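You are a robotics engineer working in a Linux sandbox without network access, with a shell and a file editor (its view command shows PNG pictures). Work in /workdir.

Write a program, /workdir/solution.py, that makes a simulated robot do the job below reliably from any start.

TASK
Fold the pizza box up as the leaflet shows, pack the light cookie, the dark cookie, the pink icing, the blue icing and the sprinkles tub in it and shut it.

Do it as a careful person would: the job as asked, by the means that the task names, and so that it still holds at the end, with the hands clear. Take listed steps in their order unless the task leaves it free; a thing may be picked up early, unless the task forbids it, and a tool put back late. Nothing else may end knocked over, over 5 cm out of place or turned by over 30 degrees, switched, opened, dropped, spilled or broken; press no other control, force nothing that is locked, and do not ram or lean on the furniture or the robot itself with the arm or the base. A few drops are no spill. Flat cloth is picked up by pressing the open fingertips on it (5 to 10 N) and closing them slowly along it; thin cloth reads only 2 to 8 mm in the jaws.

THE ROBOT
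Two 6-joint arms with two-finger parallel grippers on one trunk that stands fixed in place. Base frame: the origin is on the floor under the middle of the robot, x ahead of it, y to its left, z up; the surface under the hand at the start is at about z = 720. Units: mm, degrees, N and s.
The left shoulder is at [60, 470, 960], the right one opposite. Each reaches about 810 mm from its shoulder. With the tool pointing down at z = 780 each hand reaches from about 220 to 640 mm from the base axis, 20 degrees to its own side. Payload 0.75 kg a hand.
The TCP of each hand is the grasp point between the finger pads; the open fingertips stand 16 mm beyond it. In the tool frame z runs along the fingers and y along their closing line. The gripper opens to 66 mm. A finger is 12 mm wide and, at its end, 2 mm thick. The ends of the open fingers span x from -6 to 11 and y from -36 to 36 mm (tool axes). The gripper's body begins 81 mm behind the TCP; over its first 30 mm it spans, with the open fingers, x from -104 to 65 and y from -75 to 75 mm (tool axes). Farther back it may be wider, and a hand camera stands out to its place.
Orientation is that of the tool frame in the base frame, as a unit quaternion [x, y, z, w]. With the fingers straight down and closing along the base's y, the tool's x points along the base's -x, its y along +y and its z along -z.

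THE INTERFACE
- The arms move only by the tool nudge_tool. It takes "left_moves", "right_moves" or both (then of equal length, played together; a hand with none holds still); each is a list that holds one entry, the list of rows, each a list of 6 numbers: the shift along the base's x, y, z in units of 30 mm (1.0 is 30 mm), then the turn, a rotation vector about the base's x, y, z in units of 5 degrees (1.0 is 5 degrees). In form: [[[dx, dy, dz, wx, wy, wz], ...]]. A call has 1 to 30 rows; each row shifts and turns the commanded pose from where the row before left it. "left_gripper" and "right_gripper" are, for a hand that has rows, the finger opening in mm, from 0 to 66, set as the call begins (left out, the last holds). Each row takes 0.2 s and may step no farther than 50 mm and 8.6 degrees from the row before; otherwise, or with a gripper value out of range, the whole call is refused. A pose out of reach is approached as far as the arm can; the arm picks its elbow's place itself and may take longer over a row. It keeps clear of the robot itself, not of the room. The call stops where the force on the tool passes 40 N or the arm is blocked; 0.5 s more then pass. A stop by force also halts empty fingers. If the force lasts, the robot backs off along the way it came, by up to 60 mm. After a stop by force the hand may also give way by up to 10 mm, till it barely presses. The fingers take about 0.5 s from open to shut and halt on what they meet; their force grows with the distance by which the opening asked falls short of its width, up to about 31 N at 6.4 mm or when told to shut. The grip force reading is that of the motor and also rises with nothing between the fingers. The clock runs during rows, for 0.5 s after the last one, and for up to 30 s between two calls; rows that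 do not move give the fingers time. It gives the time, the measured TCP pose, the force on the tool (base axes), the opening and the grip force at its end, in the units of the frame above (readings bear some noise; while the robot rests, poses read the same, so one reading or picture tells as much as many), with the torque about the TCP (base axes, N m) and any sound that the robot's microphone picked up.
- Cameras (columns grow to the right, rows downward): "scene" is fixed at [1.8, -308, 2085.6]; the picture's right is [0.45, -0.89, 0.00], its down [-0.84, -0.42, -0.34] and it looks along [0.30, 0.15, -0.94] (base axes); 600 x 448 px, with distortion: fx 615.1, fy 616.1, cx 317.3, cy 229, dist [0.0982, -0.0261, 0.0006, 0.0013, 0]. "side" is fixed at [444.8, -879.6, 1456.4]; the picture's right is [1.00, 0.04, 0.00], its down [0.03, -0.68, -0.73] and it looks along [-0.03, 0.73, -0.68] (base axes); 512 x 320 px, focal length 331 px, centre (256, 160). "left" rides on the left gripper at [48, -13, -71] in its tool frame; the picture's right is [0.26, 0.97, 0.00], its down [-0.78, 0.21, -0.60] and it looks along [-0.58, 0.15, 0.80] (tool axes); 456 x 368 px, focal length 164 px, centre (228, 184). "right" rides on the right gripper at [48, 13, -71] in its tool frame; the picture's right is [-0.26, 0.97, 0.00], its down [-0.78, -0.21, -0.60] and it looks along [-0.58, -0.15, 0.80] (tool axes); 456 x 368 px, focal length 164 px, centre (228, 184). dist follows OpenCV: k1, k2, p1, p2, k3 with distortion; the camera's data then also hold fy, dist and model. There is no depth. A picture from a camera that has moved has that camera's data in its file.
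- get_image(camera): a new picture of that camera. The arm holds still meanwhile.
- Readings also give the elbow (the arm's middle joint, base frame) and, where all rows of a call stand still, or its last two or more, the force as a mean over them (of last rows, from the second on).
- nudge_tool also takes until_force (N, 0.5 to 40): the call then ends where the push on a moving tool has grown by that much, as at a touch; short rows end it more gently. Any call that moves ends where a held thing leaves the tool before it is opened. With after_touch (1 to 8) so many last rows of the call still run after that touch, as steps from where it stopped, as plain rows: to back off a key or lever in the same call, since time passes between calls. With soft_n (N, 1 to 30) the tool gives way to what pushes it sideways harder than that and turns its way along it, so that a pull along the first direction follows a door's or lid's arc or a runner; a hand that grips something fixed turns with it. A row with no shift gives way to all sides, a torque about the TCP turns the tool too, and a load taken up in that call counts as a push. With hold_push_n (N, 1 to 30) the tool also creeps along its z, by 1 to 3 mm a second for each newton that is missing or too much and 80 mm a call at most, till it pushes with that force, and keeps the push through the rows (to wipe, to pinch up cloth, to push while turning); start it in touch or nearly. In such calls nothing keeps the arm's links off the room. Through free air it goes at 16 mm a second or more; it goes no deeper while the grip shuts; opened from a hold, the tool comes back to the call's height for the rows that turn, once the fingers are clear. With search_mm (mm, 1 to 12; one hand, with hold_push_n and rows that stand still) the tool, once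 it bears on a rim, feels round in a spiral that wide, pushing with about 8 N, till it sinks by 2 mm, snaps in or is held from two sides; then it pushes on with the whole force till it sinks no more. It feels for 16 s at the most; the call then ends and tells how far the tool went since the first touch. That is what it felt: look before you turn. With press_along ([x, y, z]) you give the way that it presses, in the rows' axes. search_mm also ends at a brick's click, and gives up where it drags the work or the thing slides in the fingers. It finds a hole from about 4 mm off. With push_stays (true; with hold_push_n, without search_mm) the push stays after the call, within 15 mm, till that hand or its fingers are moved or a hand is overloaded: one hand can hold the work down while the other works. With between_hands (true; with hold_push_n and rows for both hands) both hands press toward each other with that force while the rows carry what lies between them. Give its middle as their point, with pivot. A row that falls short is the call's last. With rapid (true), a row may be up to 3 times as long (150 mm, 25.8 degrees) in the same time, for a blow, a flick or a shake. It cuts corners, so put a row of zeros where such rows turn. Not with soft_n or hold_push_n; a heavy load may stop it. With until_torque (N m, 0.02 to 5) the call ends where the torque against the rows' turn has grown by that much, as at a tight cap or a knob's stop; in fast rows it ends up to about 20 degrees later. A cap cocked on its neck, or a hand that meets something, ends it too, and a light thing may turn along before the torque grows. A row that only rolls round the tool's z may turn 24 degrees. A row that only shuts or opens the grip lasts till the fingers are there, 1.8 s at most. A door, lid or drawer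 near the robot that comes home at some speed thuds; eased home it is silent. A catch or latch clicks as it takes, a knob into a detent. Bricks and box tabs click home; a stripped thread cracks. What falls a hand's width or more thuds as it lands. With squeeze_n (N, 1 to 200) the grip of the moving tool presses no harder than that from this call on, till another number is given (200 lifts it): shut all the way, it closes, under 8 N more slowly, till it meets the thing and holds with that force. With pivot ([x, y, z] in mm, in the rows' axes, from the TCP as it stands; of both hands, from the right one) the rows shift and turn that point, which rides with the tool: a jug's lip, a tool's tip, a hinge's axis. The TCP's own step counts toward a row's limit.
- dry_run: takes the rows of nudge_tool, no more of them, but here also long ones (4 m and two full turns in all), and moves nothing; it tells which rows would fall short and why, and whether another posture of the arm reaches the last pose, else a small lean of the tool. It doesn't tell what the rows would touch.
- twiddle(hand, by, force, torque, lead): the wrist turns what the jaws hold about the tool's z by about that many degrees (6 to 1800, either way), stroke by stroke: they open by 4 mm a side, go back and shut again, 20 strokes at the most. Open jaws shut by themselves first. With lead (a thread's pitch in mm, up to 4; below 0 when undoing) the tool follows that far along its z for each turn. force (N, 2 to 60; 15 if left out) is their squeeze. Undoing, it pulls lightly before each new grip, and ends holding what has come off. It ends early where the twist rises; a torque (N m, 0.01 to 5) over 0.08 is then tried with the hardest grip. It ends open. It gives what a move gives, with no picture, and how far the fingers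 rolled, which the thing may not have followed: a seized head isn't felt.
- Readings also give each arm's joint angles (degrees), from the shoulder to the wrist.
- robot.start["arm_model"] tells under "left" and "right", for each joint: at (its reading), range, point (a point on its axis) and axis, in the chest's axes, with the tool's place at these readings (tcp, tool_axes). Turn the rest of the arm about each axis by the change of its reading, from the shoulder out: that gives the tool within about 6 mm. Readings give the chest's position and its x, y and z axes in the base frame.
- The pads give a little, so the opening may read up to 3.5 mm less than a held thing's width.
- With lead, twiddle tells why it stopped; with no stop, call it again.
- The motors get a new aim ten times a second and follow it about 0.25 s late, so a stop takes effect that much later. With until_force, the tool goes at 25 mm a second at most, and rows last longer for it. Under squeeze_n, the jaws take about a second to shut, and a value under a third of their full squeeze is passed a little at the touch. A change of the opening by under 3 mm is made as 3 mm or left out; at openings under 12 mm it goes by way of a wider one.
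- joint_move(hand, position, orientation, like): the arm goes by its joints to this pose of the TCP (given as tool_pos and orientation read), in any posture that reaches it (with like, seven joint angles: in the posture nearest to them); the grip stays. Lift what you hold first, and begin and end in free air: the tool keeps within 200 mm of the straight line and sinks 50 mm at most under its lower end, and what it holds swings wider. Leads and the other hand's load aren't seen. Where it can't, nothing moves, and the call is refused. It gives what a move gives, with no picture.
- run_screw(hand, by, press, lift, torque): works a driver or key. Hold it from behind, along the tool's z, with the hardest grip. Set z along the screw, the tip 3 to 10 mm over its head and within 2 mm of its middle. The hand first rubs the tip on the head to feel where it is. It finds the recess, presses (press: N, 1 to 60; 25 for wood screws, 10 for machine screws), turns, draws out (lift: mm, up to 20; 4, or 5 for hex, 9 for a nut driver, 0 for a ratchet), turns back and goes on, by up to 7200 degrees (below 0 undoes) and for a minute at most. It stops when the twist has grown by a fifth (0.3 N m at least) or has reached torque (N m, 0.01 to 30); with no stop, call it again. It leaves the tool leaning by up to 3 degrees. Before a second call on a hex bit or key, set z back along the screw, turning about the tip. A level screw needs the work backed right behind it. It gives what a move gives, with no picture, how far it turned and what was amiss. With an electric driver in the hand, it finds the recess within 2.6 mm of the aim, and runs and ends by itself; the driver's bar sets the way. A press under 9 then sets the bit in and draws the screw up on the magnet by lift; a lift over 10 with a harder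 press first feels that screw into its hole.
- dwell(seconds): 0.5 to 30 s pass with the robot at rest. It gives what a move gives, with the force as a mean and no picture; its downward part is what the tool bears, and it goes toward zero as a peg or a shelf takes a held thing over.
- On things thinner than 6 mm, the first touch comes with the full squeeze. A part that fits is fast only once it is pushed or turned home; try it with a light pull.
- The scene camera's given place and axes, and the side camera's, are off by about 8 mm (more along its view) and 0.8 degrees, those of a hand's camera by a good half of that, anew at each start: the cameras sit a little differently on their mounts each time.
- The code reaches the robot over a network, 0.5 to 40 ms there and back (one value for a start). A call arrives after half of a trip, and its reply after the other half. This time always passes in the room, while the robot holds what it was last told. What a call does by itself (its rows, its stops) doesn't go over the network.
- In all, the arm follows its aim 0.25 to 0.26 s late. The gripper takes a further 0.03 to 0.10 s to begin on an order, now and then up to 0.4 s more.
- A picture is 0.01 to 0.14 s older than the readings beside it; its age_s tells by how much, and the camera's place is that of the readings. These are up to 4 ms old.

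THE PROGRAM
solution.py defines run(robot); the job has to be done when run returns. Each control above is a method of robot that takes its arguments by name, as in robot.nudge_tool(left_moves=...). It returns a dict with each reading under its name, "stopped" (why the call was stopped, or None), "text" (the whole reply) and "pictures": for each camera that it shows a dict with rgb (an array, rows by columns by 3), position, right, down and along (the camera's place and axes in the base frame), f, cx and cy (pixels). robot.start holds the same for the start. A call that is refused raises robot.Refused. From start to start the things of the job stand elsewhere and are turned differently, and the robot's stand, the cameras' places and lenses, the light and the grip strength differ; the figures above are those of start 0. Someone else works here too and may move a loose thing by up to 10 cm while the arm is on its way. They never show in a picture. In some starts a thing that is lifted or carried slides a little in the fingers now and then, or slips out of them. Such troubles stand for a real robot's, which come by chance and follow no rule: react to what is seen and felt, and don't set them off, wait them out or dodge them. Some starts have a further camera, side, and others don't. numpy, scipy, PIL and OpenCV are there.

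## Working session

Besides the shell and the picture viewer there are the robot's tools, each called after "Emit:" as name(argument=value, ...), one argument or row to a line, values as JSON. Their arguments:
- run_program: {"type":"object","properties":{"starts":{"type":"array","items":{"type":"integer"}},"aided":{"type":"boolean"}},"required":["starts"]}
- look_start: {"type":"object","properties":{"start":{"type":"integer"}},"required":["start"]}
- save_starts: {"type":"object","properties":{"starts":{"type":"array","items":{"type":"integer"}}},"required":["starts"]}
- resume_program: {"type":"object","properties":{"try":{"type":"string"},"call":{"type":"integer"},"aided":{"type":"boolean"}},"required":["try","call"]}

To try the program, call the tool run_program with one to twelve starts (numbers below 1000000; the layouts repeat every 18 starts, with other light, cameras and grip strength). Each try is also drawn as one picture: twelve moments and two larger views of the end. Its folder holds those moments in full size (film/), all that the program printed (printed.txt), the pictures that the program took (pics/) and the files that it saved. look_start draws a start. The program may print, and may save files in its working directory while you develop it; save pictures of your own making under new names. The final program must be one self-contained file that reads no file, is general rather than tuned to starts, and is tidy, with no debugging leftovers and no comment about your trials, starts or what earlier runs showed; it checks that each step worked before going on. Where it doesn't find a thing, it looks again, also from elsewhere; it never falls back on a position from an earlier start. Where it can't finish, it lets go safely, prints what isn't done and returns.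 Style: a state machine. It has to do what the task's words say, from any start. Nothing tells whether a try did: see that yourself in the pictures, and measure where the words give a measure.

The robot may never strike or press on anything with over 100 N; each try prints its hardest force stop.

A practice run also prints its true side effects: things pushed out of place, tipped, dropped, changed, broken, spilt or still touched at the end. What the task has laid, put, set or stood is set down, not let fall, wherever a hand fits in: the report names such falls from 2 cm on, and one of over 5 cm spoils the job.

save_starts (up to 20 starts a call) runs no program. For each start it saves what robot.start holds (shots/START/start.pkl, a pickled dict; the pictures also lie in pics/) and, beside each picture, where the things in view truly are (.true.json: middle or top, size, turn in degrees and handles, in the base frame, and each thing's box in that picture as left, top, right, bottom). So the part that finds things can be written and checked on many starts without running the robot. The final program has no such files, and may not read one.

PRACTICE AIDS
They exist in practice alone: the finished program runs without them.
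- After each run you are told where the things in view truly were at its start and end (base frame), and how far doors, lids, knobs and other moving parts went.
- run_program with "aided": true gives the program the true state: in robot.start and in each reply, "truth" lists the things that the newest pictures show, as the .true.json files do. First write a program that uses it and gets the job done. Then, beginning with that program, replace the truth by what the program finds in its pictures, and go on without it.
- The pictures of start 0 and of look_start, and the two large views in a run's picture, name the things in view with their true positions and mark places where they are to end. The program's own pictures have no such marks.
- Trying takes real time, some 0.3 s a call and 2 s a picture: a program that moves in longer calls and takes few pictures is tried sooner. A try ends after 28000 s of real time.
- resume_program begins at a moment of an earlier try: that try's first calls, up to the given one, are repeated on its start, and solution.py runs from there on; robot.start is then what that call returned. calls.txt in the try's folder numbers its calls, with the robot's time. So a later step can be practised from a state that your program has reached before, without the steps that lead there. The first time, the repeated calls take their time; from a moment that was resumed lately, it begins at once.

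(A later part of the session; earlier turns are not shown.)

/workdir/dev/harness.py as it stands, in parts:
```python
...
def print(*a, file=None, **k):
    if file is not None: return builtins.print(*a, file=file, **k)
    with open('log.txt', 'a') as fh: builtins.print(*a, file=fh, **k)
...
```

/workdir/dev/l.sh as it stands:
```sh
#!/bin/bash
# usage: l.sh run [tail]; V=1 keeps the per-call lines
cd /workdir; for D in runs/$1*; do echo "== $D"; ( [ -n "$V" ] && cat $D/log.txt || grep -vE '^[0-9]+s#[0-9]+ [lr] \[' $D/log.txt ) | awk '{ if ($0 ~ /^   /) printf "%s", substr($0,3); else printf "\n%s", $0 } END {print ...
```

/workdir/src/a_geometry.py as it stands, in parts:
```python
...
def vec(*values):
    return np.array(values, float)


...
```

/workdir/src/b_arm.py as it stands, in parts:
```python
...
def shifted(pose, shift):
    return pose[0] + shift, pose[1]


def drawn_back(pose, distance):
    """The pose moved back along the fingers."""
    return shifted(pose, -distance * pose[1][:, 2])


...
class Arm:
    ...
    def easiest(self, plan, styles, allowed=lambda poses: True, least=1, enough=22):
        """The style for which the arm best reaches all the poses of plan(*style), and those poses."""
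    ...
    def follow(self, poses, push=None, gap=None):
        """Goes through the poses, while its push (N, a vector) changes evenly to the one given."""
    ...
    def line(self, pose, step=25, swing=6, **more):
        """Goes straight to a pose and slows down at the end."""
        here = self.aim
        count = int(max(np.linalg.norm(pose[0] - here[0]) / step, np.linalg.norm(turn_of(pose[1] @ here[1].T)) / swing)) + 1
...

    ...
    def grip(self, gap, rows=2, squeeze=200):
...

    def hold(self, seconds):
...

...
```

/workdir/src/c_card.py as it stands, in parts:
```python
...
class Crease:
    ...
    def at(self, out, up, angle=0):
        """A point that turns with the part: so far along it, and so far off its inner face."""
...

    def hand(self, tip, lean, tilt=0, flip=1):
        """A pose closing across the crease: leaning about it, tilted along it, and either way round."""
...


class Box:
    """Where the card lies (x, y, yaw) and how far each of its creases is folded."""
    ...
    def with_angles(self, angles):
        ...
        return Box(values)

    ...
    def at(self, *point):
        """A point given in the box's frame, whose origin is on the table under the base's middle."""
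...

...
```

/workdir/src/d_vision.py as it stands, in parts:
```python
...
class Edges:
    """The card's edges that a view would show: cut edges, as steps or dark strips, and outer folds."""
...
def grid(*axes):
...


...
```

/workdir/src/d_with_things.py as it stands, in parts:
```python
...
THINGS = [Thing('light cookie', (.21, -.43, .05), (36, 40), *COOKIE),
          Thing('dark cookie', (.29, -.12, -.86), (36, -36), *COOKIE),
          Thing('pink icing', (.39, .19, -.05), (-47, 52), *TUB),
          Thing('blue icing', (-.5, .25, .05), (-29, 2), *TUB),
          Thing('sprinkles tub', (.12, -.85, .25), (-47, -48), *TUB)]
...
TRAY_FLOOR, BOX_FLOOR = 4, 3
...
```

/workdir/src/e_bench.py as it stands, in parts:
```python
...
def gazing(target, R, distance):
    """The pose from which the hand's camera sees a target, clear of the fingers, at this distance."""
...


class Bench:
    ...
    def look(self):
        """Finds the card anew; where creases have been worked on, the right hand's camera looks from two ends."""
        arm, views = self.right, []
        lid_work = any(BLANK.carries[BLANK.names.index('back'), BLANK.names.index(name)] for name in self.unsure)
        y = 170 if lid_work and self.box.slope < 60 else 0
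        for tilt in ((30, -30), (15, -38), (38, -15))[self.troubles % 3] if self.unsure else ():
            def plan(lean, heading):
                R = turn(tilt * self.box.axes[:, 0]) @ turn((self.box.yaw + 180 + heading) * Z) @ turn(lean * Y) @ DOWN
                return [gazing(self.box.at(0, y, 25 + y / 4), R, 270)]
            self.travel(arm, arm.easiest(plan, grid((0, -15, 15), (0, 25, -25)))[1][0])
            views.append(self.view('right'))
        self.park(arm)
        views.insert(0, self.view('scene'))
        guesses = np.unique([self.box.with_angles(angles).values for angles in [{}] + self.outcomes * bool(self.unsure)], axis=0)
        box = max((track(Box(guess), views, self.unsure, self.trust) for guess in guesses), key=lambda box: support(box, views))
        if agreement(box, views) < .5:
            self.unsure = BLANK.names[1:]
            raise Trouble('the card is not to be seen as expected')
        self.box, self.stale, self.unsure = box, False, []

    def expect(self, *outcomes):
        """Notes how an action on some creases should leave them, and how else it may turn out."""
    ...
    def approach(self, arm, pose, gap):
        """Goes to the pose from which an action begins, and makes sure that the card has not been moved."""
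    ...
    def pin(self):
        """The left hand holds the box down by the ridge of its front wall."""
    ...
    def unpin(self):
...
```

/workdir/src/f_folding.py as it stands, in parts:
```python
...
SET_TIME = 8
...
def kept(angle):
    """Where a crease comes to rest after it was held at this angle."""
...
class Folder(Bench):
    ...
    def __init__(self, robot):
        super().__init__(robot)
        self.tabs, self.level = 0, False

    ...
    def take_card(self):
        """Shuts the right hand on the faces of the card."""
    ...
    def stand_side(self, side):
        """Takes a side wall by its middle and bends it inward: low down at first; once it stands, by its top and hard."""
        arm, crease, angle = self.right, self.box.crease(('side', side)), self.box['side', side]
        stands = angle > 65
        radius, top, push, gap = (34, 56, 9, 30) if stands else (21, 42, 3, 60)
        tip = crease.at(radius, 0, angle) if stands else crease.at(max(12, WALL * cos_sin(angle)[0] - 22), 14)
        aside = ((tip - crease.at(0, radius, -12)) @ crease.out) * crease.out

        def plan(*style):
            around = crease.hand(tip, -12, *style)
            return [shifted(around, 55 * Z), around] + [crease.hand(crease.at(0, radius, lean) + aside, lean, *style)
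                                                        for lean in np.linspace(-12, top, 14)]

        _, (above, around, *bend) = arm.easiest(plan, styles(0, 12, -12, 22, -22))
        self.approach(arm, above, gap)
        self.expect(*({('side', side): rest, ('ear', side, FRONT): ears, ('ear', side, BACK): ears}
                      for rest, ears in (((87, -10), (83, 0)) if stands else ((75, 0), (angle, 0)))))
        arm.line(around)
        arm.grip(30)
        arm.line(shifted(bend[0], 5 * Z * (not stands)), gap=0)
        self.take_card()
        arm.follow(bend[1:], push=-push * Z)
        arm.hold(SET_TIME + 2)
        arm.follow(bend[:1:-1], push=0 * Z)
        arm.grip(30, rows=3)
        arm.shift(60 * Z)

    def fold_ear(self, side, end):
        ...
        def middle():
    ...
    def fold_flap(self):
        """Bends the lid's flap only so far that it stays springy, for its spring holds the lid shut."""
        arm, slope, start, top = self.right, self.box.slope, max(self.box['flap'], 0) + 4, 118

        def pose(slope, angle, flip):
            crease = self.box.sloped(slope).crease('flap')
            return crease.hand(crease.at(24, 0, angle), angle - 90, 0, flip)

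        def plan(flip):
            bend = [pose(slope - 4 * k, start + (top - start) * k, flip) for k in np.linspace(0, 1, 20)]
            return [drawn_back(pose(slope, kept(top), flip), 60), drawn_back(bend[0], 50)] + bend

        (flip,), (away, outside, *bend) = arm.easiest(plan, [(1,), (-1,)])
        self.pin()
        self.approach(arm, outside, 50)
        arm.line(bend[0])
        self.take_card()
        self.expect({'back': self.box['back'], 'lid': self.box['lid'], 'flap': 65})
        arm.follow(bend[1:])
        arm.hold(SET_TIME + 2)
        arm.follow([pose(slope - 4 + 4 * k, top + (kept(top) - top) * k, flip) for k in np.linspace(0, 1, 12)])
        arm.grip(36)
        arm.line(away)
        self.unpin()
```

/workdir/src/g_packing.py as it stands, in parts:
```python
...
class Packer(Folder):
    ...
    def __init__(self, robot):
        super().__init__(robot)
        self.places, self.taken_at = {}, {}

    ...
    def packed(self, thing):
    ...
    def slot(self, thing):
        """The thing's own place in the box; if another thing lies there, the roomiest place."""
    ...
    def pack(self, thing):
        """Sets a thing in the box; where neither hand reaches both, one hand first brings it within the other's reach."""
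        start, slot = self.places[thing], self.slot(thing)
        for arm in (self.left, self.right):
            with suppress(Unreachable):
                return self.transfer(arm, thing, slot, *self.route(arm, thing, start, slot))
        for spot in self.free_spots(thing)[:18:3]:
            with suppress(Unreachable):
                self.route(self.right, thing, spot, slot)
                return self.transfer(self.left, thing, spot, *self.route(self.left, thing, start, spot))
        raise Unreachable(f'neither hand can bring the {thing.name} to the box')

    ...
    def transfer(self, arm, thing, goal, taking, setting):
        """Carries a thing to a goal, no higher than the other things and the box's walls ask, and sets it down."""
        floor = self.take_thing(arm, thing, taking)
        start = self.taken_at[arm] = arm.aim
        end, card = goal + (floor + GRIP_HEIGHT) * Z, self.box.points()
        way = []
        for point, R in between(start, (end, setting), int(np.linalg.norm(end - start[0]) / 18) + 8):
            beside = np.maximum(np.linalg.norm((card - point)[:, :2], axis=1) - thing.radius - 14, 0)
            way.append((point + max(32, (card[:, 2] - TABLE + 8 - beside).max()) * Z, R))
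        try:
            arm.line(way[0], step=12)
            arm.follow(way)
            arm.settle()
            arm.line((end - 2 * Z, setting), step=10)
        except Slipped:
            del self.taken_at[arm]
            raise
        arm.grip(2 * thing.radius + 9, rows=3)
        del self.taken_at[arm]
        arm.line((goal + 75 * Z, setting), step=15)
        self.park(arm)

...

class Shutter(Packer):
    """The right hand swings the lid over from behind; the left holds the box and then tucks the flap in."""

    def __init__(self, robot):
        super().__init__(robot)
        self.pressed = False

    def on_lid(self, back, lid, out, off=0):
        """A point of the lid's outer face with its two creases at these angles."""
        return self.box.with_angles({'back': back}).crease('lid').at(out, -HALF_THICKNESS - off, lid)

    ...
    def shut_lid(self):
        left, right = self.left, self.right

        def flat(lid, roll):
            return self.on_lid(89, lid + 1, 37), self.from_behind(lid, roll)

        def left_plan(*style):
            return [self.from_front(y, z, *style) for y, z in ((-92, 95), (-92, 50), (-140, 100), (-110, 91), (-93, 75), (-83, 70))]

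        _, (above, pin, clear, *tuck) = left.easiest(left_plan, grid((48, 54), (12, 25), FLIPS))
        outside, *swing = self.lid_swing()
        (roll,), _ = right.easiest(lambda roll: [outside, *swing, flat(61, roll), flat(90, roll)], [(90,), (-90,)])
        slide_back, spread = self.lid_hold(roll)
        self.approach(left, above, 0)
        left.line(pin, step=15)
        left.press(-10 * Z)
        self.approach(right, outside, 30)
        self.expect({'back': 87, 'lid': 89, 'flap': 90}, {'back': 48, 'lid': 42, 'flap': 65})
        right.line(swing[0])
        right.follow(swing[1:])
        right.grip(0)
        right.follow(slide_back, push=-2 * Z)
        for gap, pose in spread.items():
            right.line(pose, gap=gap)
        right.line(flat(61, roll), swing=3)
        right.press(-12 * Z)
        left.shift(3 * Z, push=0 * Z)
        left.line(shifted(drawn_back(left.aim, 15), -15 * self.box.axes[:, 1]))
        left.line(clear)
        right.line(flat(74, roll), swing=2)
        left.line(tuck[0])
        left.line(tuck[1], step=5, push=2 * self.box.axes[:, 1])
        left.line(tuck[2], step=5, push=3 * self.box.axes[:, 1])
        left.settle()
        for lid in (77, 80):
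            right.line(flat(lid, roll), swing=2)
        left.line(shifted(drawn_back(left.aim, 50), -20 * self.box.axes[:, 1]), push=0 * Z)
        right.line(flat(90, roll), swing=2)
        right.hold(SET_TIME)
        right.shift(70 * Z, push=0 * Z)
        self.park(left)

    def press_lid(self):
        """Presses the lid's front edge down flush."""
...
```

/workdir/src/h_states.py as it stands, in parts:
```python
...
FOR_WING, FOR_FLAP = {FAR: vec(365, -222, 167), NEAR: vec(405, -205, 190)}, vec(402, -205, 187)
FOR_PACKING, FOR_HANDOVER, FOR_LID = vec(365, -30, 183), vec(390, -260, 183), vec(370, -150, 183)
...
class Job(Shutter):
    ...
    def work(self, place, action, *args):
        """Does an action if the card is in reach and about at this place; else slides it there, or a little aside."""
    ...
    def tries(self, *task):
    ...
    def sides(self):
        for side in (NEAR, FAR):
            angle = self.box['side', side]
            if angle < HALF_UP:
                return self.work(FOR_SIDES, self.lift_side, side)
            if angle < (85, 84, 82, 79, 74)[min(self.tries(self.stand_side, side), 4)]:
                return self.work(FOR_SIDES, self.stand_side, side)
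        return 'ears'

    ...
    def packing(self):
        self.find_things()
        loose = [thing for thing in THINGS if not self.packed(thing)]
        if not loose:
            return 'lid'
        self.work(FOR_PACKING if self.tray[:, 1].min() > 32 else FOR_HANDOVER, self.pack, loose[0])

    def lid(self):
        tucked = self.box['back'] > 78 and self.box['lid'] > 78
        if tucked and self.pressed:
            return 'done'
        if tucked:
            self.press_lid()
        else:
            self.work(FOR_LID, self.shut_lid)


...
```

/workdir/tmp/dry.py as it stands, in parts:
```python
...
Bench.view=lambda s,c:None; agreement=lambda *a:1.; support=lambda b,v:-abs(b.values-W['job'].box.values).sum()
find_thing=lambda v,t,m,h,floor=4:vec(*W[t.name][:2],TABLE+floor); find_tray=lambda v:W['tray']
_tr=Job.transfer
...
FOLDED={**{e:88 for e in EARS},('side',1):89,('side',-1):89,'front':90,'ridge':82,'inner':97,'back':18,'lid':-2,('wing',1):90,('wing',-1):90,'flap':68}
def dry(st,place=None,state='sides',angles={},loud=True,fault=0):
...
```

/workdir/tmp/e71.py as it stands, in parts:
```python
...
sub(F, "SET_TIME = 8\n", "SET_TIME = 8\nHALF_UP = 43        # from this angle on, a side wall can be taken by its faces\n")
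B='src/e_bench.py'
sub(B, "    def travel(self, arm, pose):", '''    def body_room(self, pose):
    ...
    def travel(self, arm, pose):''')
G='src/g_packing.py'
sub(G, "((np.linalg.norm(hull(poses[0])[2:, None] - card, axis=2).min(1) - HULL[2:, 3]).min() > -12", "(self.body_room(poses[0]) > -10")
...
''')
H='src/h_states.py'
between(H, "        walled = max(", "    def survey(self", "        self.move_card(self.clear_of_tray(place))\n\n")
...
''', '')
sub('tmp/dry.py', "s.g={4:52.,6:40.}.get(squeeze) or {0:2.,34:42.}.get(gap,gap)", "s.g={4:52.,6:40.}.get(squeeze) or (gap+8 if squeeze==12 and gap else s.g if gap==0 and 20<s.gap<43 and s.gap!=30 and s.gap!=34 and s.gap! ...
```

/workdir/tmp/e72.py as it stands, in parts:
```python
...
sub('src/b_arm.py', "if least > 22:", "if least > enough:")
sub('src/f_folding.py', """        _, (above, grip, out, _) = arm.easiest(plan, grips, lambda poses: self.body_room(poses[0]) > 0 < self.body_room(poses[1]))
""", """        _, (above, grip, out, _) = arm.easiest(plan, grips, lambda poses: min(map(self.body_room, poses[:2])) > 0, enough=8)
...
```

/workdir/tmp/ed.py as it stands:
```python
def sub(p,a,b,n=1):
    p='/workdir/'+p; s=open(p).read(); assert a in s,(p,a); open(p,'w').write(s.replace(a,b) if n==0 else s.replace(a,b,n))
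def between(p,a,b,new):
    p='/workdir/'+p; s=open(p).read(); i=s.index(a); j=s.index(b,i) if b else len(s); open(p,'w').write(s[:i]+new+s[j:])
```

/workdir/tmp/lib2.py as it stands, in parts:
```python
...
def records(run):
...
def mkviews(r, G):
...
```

```bash
cd /workdir && cat > tmp/ends.py <<'E'
import sys,glob,cv2,numpy as np
ims=[]
for D in sorted(sum([glob.glob('/workdir/runs/%s*'%a) for a in sys.argv[1:]],[])):
    im=cv2.imread(D+'/film.png')[640:960,190:560].copy(); cv2.putText(im,D.split('/')[-1],(4,16),0,.55,(255,255,255),2); ims.append(im)
while len(ims)%4: ims.append(ims[0]*0)
cv2.imwrite('/workdir/tmp/ends.png',np.vstack([np.hstack(ims[k:k+4]) for k in range(0,len(ims),4)]))
E
python3 tmp/ends.py 066; ls runs/066_start9 runs/066_start9/film
```

```text
runs/066_start9:
calls.txt
film
film.png
log.txt
looks.pkl
pics
printed.txt
solution.py
state.pkl
steps.txt

runs/066_start9/film:
00_0s.png
01_721s.png
02_1084s.png
03_1236s.png
04_1363s.png
05_1377s.png
06_1388s.png
07_1396s.png
08_1402s.png
09_1405s.png
10_1428s.png
11_1457s.png
```

View /workdir/tmp/ends.png

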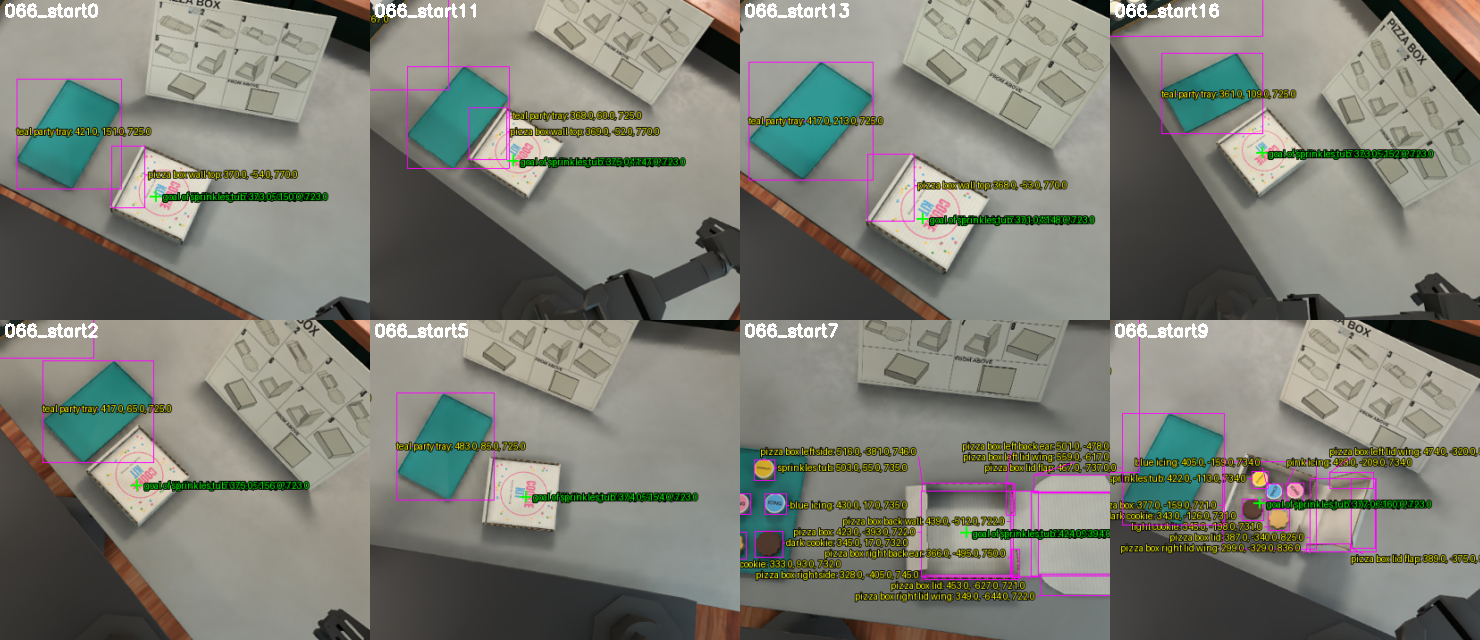

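```bash
cd /workdir && for s in 5 13; do dev/l.sh 066_start$s 100 | sed '/tip_over/,$d' | cut -c1-140; done; for s in 0 11 2 16 13 5; do grep -hE "^(sides|ears|front_wall|back_wall|wings|flap|packing|lid):|STOP" runs/066_start$s/log.txt | cut -c1-80; done
```

```text
== runs/066_start5

#81 survey [314.8 -241.2 212.4] [-2.2 -1.8 -0.2] longer 0.7 m[3 3 0]
#83 move_box [405 -325 162]
#83 move_blank [405 -325 162] m[-110 41 35]
#93 move_box [405 -325 162]
#93 move_blank [405 -325 162] m[-6 9 22]
#103 move_box [405 -325 162]
#103 move_blank [405 -325 162] m[-30 8 14]
#113 move_box [405 -325 162]
#113 move_blank [405 -325 162] m[0 -2 9]
#123 lift_side 1 m[20 -6 0] sN=42(-2) eNf=-1(-1)
#171 lift_side 1 m[17 -10 -1] sN=74(+0) eNf=1(-0)
#195 move_box [405 -325 162] m[0 0 1]
#205 stand_side 1 m[-1 0 0] sN=86(-6) eNf=-8(+9) eNb=-8(+9)
#225 stand_side 1 m[2 -1 0] sN=87(-5) eNf=-9(+7) eNb=-9(+7)
#245 stand_side 1 m[3 2 0] sN=87(-7) eNf=-9(+9) eNb=-9(+9)
#265 lift_side -1 m[-42 23 -1] sN=86(-5) eNf=-9(+9) eNb=-9(+9) sF=21(-3) eFf=-1(-1)
#315 move_box [405 -325 162] m[-1 2 0] sN=86(-5) eNf=-9(+9) eNb=-9(+9)
#325 lift_side -1 m[-10 17 -4] sN=86(-4) eNf=-9(+9) eNb=-9(+10) sF=29(-2) eFf=-1(-1)
#362 lift_side -1
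sides: the fingers missed the ear m[-1 1 0] eNf=-9(+9) eNb=-9(+9) sF=37(-2) eFf=0(-1)
#382 lift_side -1 m[-20 -2 1] eNf=-9(+9) eNb=-9(+9) sF=75(-0) eFf=-1(+1)
#406 stand_side -1 m[2 -2 0] eNf=-9(+9) eNb=-9(+9) sF=86(-0) eFf=-8(+1) eFb=-8(-1)
#426 move_box [412 -385 187] m[1 0 0] eNf=-9(+9) eNb=-9(+9)
#436 fold_ear 1 -1 m[-9 -10 -5] sN=87(+1) eNf=85(-1) eNb=-9(+9)
#460 fold_ear -1 -1 m[8 -6 4] eNb=-9(+8) sF=86(-0) eFf=89(+1)
#484 fold_ear 1 1 m[-9 6 3] sN=87(+0) eNb=89(+2)
#508 fold_ear -1 1 m[2 5 -3] sF=87(-0) eFb=90(+4)
== runs/066_start13

#81 survey [359.3 -160.7 180.6] [0.9 0.7 0.3] longer 0.5 m[5 4 0]
#83 move_box [405 -325 162]
#83 move_blank [405 -325 162] m[3 63 14]
#93 move_box [405 -325 162]
#93 move_blank [405 -325 162] m[-13 34 11]
#103 lift_side 1 m[-13 -32 -13] sN=58(+24) eNf=-2(-3)
#153 stand_side 1
sides: the fingers missed the card m[-1 1 0] sN=53(+1) eNf=-2(-1) eNb=0(-0)
#172 stand_side 1 m[-7 1 0] sN=77(+1) eNf=-2(+4) eNb=0(+0)
#192 stand_side 1 m[1 2 -1] sN=85(-4) eNf=-6(+7) eNb=-5(+3)
#212 stand_side 1 m[3 -1 0] sN=85(-5) eNf=-6(+8) eNb=-6(+5)
#232 lift_side -1 m[-12 8 0] sN=84(-5) eNf=-6(+8) eNb=-6(+5) sF=76(+0) eFf=1(+1)
#279 stand_side -1 m[2 1 0] sN=84(-5) eNf=-6(+8) eNb=-6(+5) sF=86(-0) eFf=-8(+1) eFb=-8(+0)
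#299 move_box [412 -385 187] m[1 2 -1] sN=84(-5) eNf=-6(+8) eNb=-6(+5)
#309 fold_ear 1 -1 m[-15 -19 -11] sN=85(-8) eNf=78(+11) eNb=-6(+5)
#333 fold_ear -1 -1 m[4 -5 3] sN=85(-8) eNf=78(+11) eNb=-6(+6) sF=86(-0) eFf=88(-0)
#357 fold_ear 1 1 m[-10 6 4] sN=85(+0) eNf=78(+11) eNb=88(+1)
#381 fold_ear -1 1 m[13 10 -6] eNf=78(+11) sF=86(-0) eFb=88(+1)
870s#539 STOP 1 (right hand): the held thing left the tool; the commanded pose i
813s#501 STOP 1 (right hand): the held thing left the tool; the commanded pose i
1224s#785 STOP 13 (right hand): the held thing left the tool; the commanded pose
packing: the right hand has lost its hold
sides: the fingers missed the ear
824s#506 STOP 1 (right hand): the held thing left the tool; the commanded pose i
packing: the dark cookie has been moved
sides: the fingers missed the card
1113s#700 STOP 9 (left hand): the held thing left the tool; the commanded pose i
packing: the left hand has lost its hold
sides: the fingers missed the ear
980s#606 STOP 1 (right hand): the held thing left the tool; the commanded pose i
982s#608 STOP 1 (right hand): the held thing left the tool; the commanded pose i
packing: the dark cookie has been moved
```

```bash
cd /workdir && cat tmp/ov.py | head -40; cat tmp/t24.py tmp/t25.py; grep -n "moved" runs/066_start13/log.txt | head -3; cat runs/066_start13/steps.txt | head -12 | tr '\n' ';'
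```

```text
from lib2 import *
import os
exec(srcs('a','b','c','d'))
def overlay(r,boxes,size=300,zoom=float(os.environ.get("ZM",2.2)),centre=(0,float(os.environ.get("CY",-90)),30)):
    V=mkviews(r,globals()); row=[]
    for v in V:
        c=v.project(Box(r['truth']).at(*centre)); z=zoom*(1.9 if v.camera=='scene' else 1)
        M=np.array([[z,0,size/2-z*c[0]],[0,z,size/2-z*c[1]]])
        im=cv2.warpAffine(v.rgb,M,(size,size),flags=cv2.INTER_CUBIC)[:,:,::-1].copy()
        for b,col in zip(boxes,((0,160,0),(0,0,255))):
            if b is None: continue
            for p in Edges(Box(b),v).pixel: cv2.circle(im,tuple(np.round(M[:,:2]@p+M[:,2]).astype(int)),1,col,-1)
        row.append(im)
    return np.hstack(row)
if __name__=='__main__':
    rows=[]
    for a in sys.argv[1:]:
        run,c=a.split('#'); r=[x for x in records(run) if x['calls']==int(c) and x['kind']=='look'][0]
        rows+=[overlay(r,[None]),overlay(r,[r['truth'],r['got']])]
    cv2.imwrite('ov.png',np.vstack(rows))
from lib2 import *
exec(srcs('a','b','c','d'))
np.set_printoptions(suppress=True,precision=0,linewidth=200)
I=[Box.index(n) for n in ('front','ridge','inner')]
out=[]
for d in sorted(glob.glob('/workdir/runs/0[56]*_start*/looks.pkl')):
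    run=d.split('/')[-2]
    try: R=records(run)
    except Exception as e: continue
    for r in R:
        if r['kind']=='look' and r['truth'] is not None and len(r['views'])==3 and len(r['expected'])==len(BLANK.names)+2:
            out.append((run,r))
print(len(out))
pickle.dump(out,open('alllooks.pkl','wb'))
for run,r in out:
    if 'inner' in r['names']: print(run,r['calls'],r['truth'][I],r['got'][I],r['expected'][I])
from lib2 import *
from multiprocessing import Pool
import os
exec(srcs('a','b','c')); exec(open(sys.argv[1]).read())
np.set_printoptions(suppress=True,precision=0,linewidth=200)
A=pickle.load(open('alllooks.pkl','rb'))
if len(sys.argv)>2: A=[(a,r) for a,r in A if eval(sys.argv[2])]
def one(k):
    run,r=A[k]; V=mkviews(r,globals()); V=[v for v in V if v.camera=='scene']+[v for v in V if v.camera!='scene']
    t0=time.process_time(); b=track(Box(r['expected']),V,r['names']); e=b.values-r['truth']
    bad=[f"{short(n)}={r['truth'][Box.index(n)]:.0f}({e[Box.index(n)]:+.0f})" for n in r['names'] if abs(e[Box.index(n)])>(9 if n in('ridge','inner') else 4.5)]
    if abs(e[:3]).max()>4: bad.append(str(e[:3]))
    return run[1:].replace('_start','s'),r['calls'],bad,agreement(b,V),time.process_time()-t0
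cv2.setNumThreads(1)
with Pool(2) as p: R=p.map(one,range(len(A)),4)
print('; '.join(f"{a}#{c} {' '.join(b)} a{g:.2f}" for a,c,b,g,t in R if b)); print(sum(bool(x[2]) for x in R),'of',len(R),'max t',max(x[4] for x in R),'min agr',min(x[3] for x in R))
2:   moved [5 4 0] err [ 0.3 -0.6  0.3]
5:   moved [ 3 63 14] err [ 0.5 -0.4  0.6]
8:   moved [-13  34  11] err [ 0.9 -0.6  0.2]
0 0.0 survey;81 103.5 sides;91 117.7 sides;101 129.6 sides;145 213.1 sides;164 235.9 sides;184 273.5 sides;204 309.3 sides;224 345.8 sides;271 435.6 sides;291 472.0 sides;299 479.3 ears;
```

```bash
cd /workdir && for s in 11 2 16 5; do echo "== $s"; grep -B12 -A5 -E "^packing:" runs/066_start$s/log.txt | sed -E 's/ +/ /g; s/\[ /[/g; s/ e \[[^]]*\]//' | cut -c1-200; done
```

```text
== 11
== 2
1209s#776 r [-47 -293 41] F [12 14 4] g 66.0 0.0 
1210s#777 r [-48 -295 39] F [12 14 4] g 66.0 0.1 
1210s#778 r [-45 -293 34] F [4 5 4] g 66.0 0.1 
1211s#779 r [-46 -295 37] F [-14 -17 -7] g 66.0 0.1 
1213s#780 r [-47 -297 12] F [7 8 6] g 66.0 0.1 
1214s#781 r [-49 -300 8] F [11 13 10] g 65.8 0.0 
1215s#782 r [-46 -295 13] F [-13 -14 -8] g 66.0 0.1 
1219s#783 r [-45 -294 14] F [-10 -11 -2] g 0.0 40.8 8.2 
 took tilt 26 gap 40.8 off [-3.9 2.8] z 14.1
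1220s#784 r [-45 -293 42] F [-5 -5 -8] g 40.8 7.7 
1224s#785 r [-37 -149 53] F [-3 -2 0] g 10.9 0.1 
1224s#785 STOP 13 (right hand): the held thing left the tool; the commanded pose is now th
packing: the right hand has lost its hold
 moved [0 0 1] err [0.2 0.5 -0.4] ba=17(+2) li=-2(-2) fl=68(-0)
 things li[35 38]e[-1 0] da[35 -38]e[-1 0] pi[-47 56]e[1 0] ble[2 0] spe[3 3]
1236s#797 transfer right blue icing [426.4 -261.5 723. ]
1241s#798 r [18 422 234] F [-4 2 -3] g 66.0 65.8 0.1 
1245s#801 r [-48 -198 55] F [13 13 2] g 65.8 0.1 
== 16
1120s#682 r [35 41 51] F [0 1 -8] g 50.8 2.4 
1122s#683 r [36 39 8] F [9 2 8] g 50.8 2.7 
1123s#684 r [33 39 7] F [2 2 4] g 63.0 63.0 0.1 
1124s#685 r [35 40 79] F [1 -1 -10] g 63.0 0.0 
 moved [1 0 0] err [-0.9 0.3 -0.2]
 things li[40 32]e[-2 0] dae[0 -1] pie[2 3] ble[2 2] spe[2 3]
1127s#689 transfer right dark cookie [353.2 -227. 723. ]
1130s#690 r [11 418 231] F [-8 7 0] g 66.0 65.9 0.0 
1134s#693 r [88 -338 60] F [9 17 2] g 65.9 0.0 
1134s#694 r [88 -337 59] F [-12 -19 -5] g 65.9 0.0 
1135s#695 r [88 -337 60] F [-12 -19 -4] g 66.0 65.9 0.1 
 took tilt 14 gap 65.9 off [30.9 32.2] z 59.9
packing: the dark cookie has been moved
 moved [1 0 0] err [-0.9 1. -0.3] ba=18(+2) li=-2(-2) fl=69(-2)
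 things li[39 33]e[-2 0] dae[1 -1] pie[2 3] ble[2 1] spe[3 3]
1147s#708 transfer right dark cookie [352.7 -226.3 723. ]
1153s#709 r [11 423 231] F [7 -4 -1] g 66.0 65.9 0.1 
1157s#712 r [63 -386 59] F [-9 -19 -7] g 65.9 0.1 
== 5
1303s#813 r [34 38 7] F [9 5 8] g 50.0 4.2 
1304s#814 r [34 38 6] F [6 3 5] g 63.0 62.9 0.0 
1306s#815 r [36 41 79] F [2 1 -8] g 62.9 0.0 
 moved [0 -1 -1] err [0.3 1.2 0.5] ri=80(+4)
 things li[37 38]e[-1 2] dae[-3 0] pie[-1 2] ble[0 2] spe[0 3]
1309s#819 transfer right dark cookie [354.9 -223.1 723. ]
1311s#820 r [8 421 231] F [-10 8 0] g 66.0 65.9 0.1 
1315s#823 r [-19 -325 57] F [13 21 2] g 65.9 0.1 
1316s#824 r [-18 -325 57] F [-15 -22 -6] g 65.9 0.1 
1316s#825 r [-18 -324 58] F [-14 -18 -7] g 65.9 0.0 
1317s#826 r [-18 -325 59] F [-13 -16 -7] g 66.0 65.9 0.1 
 took tilt 26 gap 65.9 off [33. 0.2] z 58.8
packing: the dark cookie has been moved
 moved [0 -1 0] err [0.4 1.2 0. ] ri=80(+4) ba=20(+1) li=-1(-2) fl=69(+0)
 things li[37 38]e[-1 2] dae[-2 1] pie[-1 2] ble[0 2] spe[0 3]
1329s#839 transfer right dark cookie [354.9 -223.1 723. ]
1336s#840 r [7 426 230] F [8 -6 -2] g 66.0 65.9 0.1 
1340s#843 r [-48 -378 59] F [-19 -26 -7] g 65.9 0.0 
```

```bash
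cd /workdir/tmp && python3 - <<'E'
from lib2 import *
import ov
for run,idx in (('066_start13',3),):
    R=[r for r in records(run) if r['kind']=='look']
    rows=[]
    for r in (R[3],R[6]):
        print(r['calls'],r['names'])
        V=mkviews(r,vars(ov)); row=[]
        for v in V:
            if v.camera=='scene': continue
            im=v.rgb[:,:,::-1].copy()
            for p in ov.Edges(ov.Box(r['truth']),v).pixel: cv2.circle(im,tuple(np.round(p).astype(int)),1,(0,160,0),-1)
            row.append(im)
        rows.append(np.hstack(row))
    cv2.imwrite('ov.png',np.vstack(rows))
E
grep -B4 -A9 -E "^packing:" ../runs/066_start13/log.txt | sed -E 's/ +/ /g; s/\[ /[/g; s/ e \[[^]]*\]//' | cut -c1-200
```

```text
153 [('side', 1), ('ear', 1, -1)]
 took tilt 0 gap 52.6 off [1.9 1. ] z 11.1
1111s#699 l [10 -214 42] F [0 -3 -10] g 52.6 4.0 
1113s#700 l [21 -137 68] F [-3 4 1] g 33.6 0.1 
1113s#700 STOP 9 (left hand): the held thing left the tool; the commanded pose is now the 
packing: the left hand has lost its hold
 moved [0 0 0] err [0.5 0.5 0.1] ba=20(+1) li=-2(-2) fl=68(-0)
 things li[30 45]e[0 -1] dae[0 -1]T9 pie[0 3] ble[1 2] spe[1 3]
1125s#712 transfer left dark cookie [324.2 1.8 723. ]
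1132s#713 l [-7 -364 264] F [-10 7 1] g 66.0 65.5 0.0 
1134s#716 l [15 -178 58] F [8 -11 4] g 66.0 65.5 0.0 
1136s#718 l [16 -181 30] F [-3 4 6] g 65.5 0.1 
1136s#719 l [14 -182 31] F [-7 10 -8] g 65.5 0.1 
1137s#720 l [15 -181 31] F [-6 6 -8] g 65.5 0.1 
1138s#721 l [15 -181 31] F [-5 7 -9] g 66.0 65.5 0.1 Traceback (most recent call last):
  File "<stdin>", line 12, in <module>
NameError: name 'cv2' is not defined
```

View /workdir/tmp/ov.png

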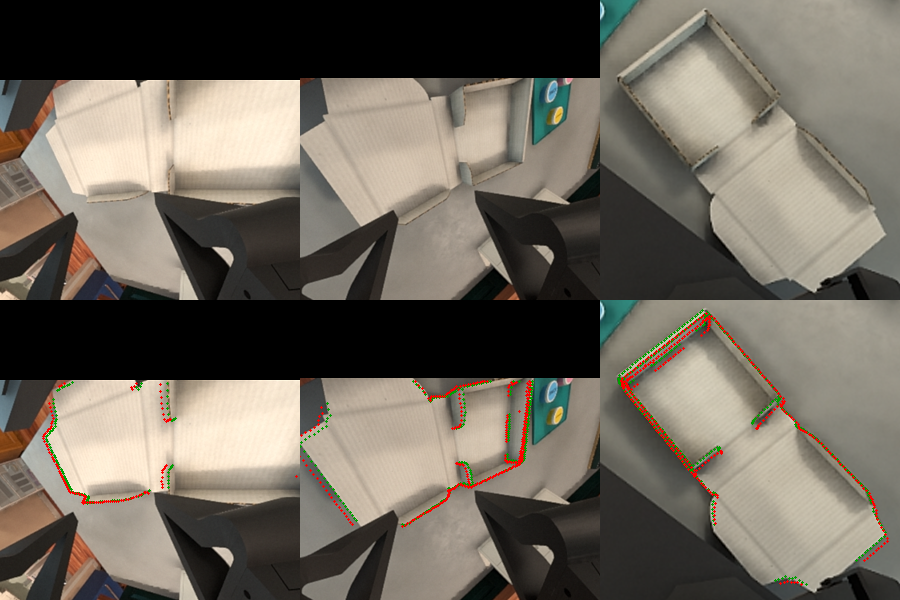

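```bash
cd /workdir/tmp && cat > e73.py <<'E'
from ed import *
# gaze
sub('src/e_bench.py', """        y = 170 if lid_work and self.box.slope < 60 else 0
""", """        x = 50 * np.mean([name[1] for name in self.unsure if isinstance(name, tuple)] or [0])
        y = 170 if lid_work and self.box.slope < 70 else 0
""")
sub('src/e_bench.py', "gazing(self.box.at(0, y, 25 + y / 4), R, 270)", "gazing(self.box.at(x, y, 25 + y / 4), R, 270)")
sub('src/e_bench.py', "grid((0, -15, 15), (0, 25, -25)))[1][0])", "grid((0, -15, 15), (0, 25, -25)), enough=10)[1][0])")
# firm sides
sub('src/f_folding.py', "self.tabs, self.level = 0, False", "self.firm, self.tabs, self.level = set(), 0, False")
sub('src/f_folding.py', """        arm.hold(SET_TIME + 2)
        arm.follow(bend[:1:-1], push=0 * Z)
""", """        arm.hold(SET_TIME + 2)
        if stands:
            self.firm.add(side)
        arm.follow(bend[:1:-1], push=0 * Z)
""")
sub('src/h_states.py', "            if angle < (85, 84, 82, 79, 74)[min(self.tries(self.stand_side, side), 4)]:",
 "            if side not in self.firm or angle < (85, 84, 83, 81, 78)[min(self.tries(self.stand_side, side), 4)]:")
# flap from any posture of the lid
between('src/f_folding.py', "        arm, slope, start, top = self.right, self.box.slope, max(self.box['flap'], 0) + 4, 118", None,
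'''        arm, top = self.right, 118
        first = vec(self.box['back'], self.box['lid'], max(self.box['flap'], 0) + 4)
        bent, last = vec(min(self.box.slope, 20) - 4, 0, top), vec(*first[:2], kept(top))

        def pose(angles, flip):
            crease = self.box.with_angles(dict(zip(('back', 'lid'), angles))).crease('flap')
            return crease.hand(crease.at(24, 0, angles[2]), angles[2] - 90, 0, flip)

        def plan(flip):
            bend = [pose(angles, flip) for angles in np.linspace(first, bent, 20)]
            return [drawn_back(pose(last, flip), 60), drawn_back(bend[0], 50)] + bend

        (flip,), (away, outside, *bend) = arm.easiest(plan, [(1,), (-1,)])
        self.pin()
        self.approach(arm, outside, 50)
        arm.line(bend[0])
        self.take_card()
        self.expect({'back': first[0], 'lid': first[1], 'flap': 68})
        arm.follow(bend[1:])
        arm.hold(SET_TIME + 2)
        arm.follow([pose(angles, flip) for angles in np.linspace(bent, last, 14)])
        arm.grip(36)
        arm.line(away)
        self.unpin()
''')
# tuck
sub('src/g_packing.py', "((-92, 95), (-92, 50), (-140, 100), (-110, 91), (-93, 75), (-83, 70))]",
 "((-92, 95), (-92, 50), (-140, 100), *TUCK, (-84, 68))]")
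sub('src/g_packing.py', "_, (above, pin, clear, *tuck) = left", "_, (above, pin, clear, *tuck, low) = left")
between('src/g_packing.py', "        right.line(flat(74, roll), swing=2)", "        left.line(shifted(drawn_back(left.aim, 50)", '''        left.line(tuck[0])
        right.line(flat(70, roll), swing=3)
        left.follow(tuck[1:])
        right.line(flat(75, roll), swing=3)
        left.line(low, step=6)
        right.line(flat(80, roll), swing=3)
''')
sub('src/g_packing.py', "class Shutter(Packer):", """TUCK = (-124, 100), (-110, 94), (-97, 86), (-88, 81), (-81, 78)    # y and z of the fingertips that turn the flap in
SHUT, AJAR = {'back': 87, 'lid': 89, 'flap': 90}, {'back': 30, 'lid': 38, 'flap': 60}


class Shutter(Packer):""")
sub('src/g_packing.py', "self.expect({'back': 87, 'lid': 89, 'flap': 90}, {'back': 48, 'lid': 42, 'flap': 65})", "self.expect(SHUT, AJAR)")
sub('src/g_packing.py', """    def on_lid(self""", '''    def things_show(self):
        view = self.view('scene')
        return sum(find_thing(view, thing, self.box.middle[:2], (90, 90), BOX_FLOOR) is not None for thing in THINGS) > 1

    def on_lid(self''')
between('src/h_states.py', "        tucked = self.box['back'] > 78", "\n\ndef run", '''        if self.box['back'] < 78 or self.box['lid'] < 78:
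            if self.box['flap'] < 56 and self.tries(self.fold_flap) < self.tries(self.shut_lid) + 2:
                self.work(FOR_FLAP, self.fold_flap)
            else:
                self.work(FOR_LID, self.shut_lid)
        elif self.things_show():
            self.expect(AJAR)
        elif not self.pressed:
            self.press_lid()
        else:
            return 'done'
''')
sub('src/g_packing.py', "        self.expect(SHUT, AJAR)\n", "        self.expect(SHUT, AJAR)\n        self.pressed = False\n")
# things that fell into the box are set down anew
sub('src/g_packing.py', "self.places, self.taken_at = {}, {}", "self.places, self.taken_at, self.fallen = {}, {}, set()")
sub('src/g_packing.py', """        except Slipped:
            del self.taken_at[arm]
""", """        except Slipped:
            del self.taken_at[arm]
            self.fallen.add(thing)
""")
sub('src/g_packing.py', "        start, slot = self.places[thing], self.slot(thing)\n", "        start, slot = self.places[thing], self.slot(thing)\n        self.fallen.discard(thing)\n")
sub('src/h_states.py', "if not self.packed(thing)]", "if thing in self.fallen or not self.packed(thing)]")
sub('tmp/dry.py', "find_thing=lambda v,t,m,h,floor=4:vec", "Job.things_show=lambda s:False\nfind_thing=lambda v,t,m,h,floor=4:vec")
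E
python3 e73.py && python3 dry.py | uniq | cut -c1-1200 && python3 - <<'E'
from dry import *
for st in (15,13,6):
  for a in ({'back':28,'lid':37,'flap':45},{'back':45,'lid':45,'flap':30},{'back':20,'lid':20,'flap':50}):
    dry(st,(372,-155-55*(st==15),183),'lid',{**FOLDED,**a})
E
python3 dry.py mc 1 | uniq | cut -c1-200 | sed "s/('move_box', 'U', '\[ 405. -325.  16'): .//"
```

```text
15 -106 lift_s[1] m8 z17 x510; move_b[405, -331] m26 z71 x558; stand_[1] m17 z20 x517; stand_[1] m12 z-0 x555; lift_s[-1] m5 z17 x650; stand_[-1] m17 z25 x619; stand_[-1] m19 z-2 x616; move_b[412, -385] m29 z90 x596; fold_e[1, -1] m15 z93 x483; fold_e[-1, -1] m24 z95 x585; fold_e[1, 1] m15 z93 x505; fold_e[-1, 1] m28 z95 x615; tip_ov[-1] m19 z9 x469; raise_[] m13 z1 x504; roll_f[] m23 z28 x547; lock_f[] m25 z81 x531; level_[] m31 z99 x529; tip_ov[1] m21 z7 x523; move_b[365, -231] m29 z90 x596; fold_w[-1] m10 z17 x553; move_b[405, -227] m21 z90 x588; fold_w[1] m12 z12 x534; move_b[402, -223] m21 z90 x588; fold_f[] m5 z17 x590; packR t14 m11 z55 x529; packR t0 m16 z70 x529; packR t26 m11 z37 x547; packR t14 m16 z55 x529; packR t26 m9 z37 x563; shut_l[] m9 z-8 x549; press_[] m31 z99 x523; -> done 473 {('stand_side', 'U', '1'): 1, ('move_box', 'U', '[ 405. -331.  16'): 1, ('fold_flap', 'U', ''): 1}
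15 -106 fold_f[] m15; shut_l[] m13; press_[] m33; -> done 60 {}
15 -106 fold_f[] m1; shut_l[] m13; press_[] m33; -> done 61 {}
15 -106 fold_f[] m15; shut_l[] m13; press_[] m33; -> done 59 {}
13 125 move_b[402, -205] m20; fold_f[] m14; move_b[370, -150] m19; shut_l[] m8; press_[] m26; -> done 83 {}
13 125 move_b[402, -205] m19; fold_f[] m3; move_b[370, -150] m19; shut_l[] m8; press_[] m26; -> done 83 {}
13 125 move_b[402, -205] m20; fold_f[] m14; move_b[370, -150] m19; shut_l[] m8; press_[] m26; -> done 79 {}
6 -58 move_b[402, -205] m20; fold_f[] m14; move_b[370, -169] m20; shut_l[] m9; press_[] m28; -> done 83 {}
6 -58 move_b[402, -205] m19; fold_f[] m3; move_b[370, -169] m19; shut_l[] m9; press_[] m28; -> done 83 {}
6 -58 move_b[402, -205] m20; fold_f[] m14; move_b[370, -169] m20; shut_l[] m9; press_[] m28; -> done 79 {}
0 70 -> done 480 {}
1 82 -> done 488 {, ('fold_flap', 'U', ''): 1}
2 -35 -> done 480 {}
3 8 -> done 522 {}
4 1 -> done 480 {}
5 -41 -> done 522 {}
6 -58 -> done 508 {}
7 -30 -> done 480 {}
8 71 -> done 480 {}
9 20 -> done 494 {}
10 49 -> done 479 {}
11 -30 -> done 480 {}
12 -2 -> done 522 {}
13 125 -> done 488 {, ('fold_flap', 'U', ''): 1}
14 -57 -> done 480 {}
15 -106 -> done 473 {('stand_side', 'U', '1'): 1, ('move_box', 'U', '[ 405. -331.  16'): 1, ('fold_flap', 'U', ''): 1}
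16 12 -> done 480 {}
17 44 -> done 495 {}
0 70 -> done 480 {}
1 82 -> done 480 {}
2 -35 -> done 479 {}
3 8 -> done 530 {, ('fold_flap', 'U', ''): 1}
4 1 -> done 479 {}
5 -41 -> done 522 {}
6 -58 -> done 508 {}
7 -30 -> done 502 {, ('fold_flap', 'U', ''): 1}
8 71 -> done 488 {, ('fold_flap', 'U', ''): 1}
9 20 -> done 515 {, ('fold_flap', 'U', ''): 1}
10 49 -> done 504 {, ('fold_wing', 'U', '-1'): 3}
11 -30 -> done 480 {}
12 -2 -> done 522 {}
13 125 -> done 488 {, ('fold_flap', 'U', ''): 1}
14 -57 -> done 480 {}
15 -106 -> done 473 {('stand_side', 'U', '1'): 1, ('move_box', 'U', '[ 405. -331.  16'): 1, ('fold_flap', 'U', ''): 1}
16 12 -> done 480 {}
17 44 -> done 480 {}
```

```bash
cd /workdir && cat dev/mk.sh && cat dev/opts.py && dev/mk.sh && wc -l src/*.py solution.py && ls
```

```text
#!/bin/bash
cd /workdir; cat src/*.py dev/${1:-opts}.py dev/harness.py > solution.py; python3 -c "import ast;ast.parse(open('solution.py').read())"


USE_TRUTH, EXTRA, STOP_AT = False, False, None
LOUD = 'move_blank move_box lift_side stand_side fold_ear tip_over raise_front roll_front lock_front seat_tabs level_ridge fold_wing fold_flap transfer shut_lid press_lid'.split()
VERBOSE = {'shut_lid': ('scene', 'back', 'lid', 'flap', ('wing', NEAR), ('wing', FAR)), 'transfer': True, 'lift_side': True, 'stand_side': True,
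           'lock_front': True, 'fold_wing': True}
def MAIN(job):
    job.run()
    77 src/a_geometry.py
   241 src/b_arm.py
   181 src/c_card.py
   291 src/d_vision.py
    53 src/d_with_things.py
   153 src/e_bench.py
   408 src/f_folding.py
   277 src/g_packing.py
   169 src/h_states.py
  2015 solution.py
  3865 total
dev
pics
runs
shots
solution.py
src
start0
tmp
```

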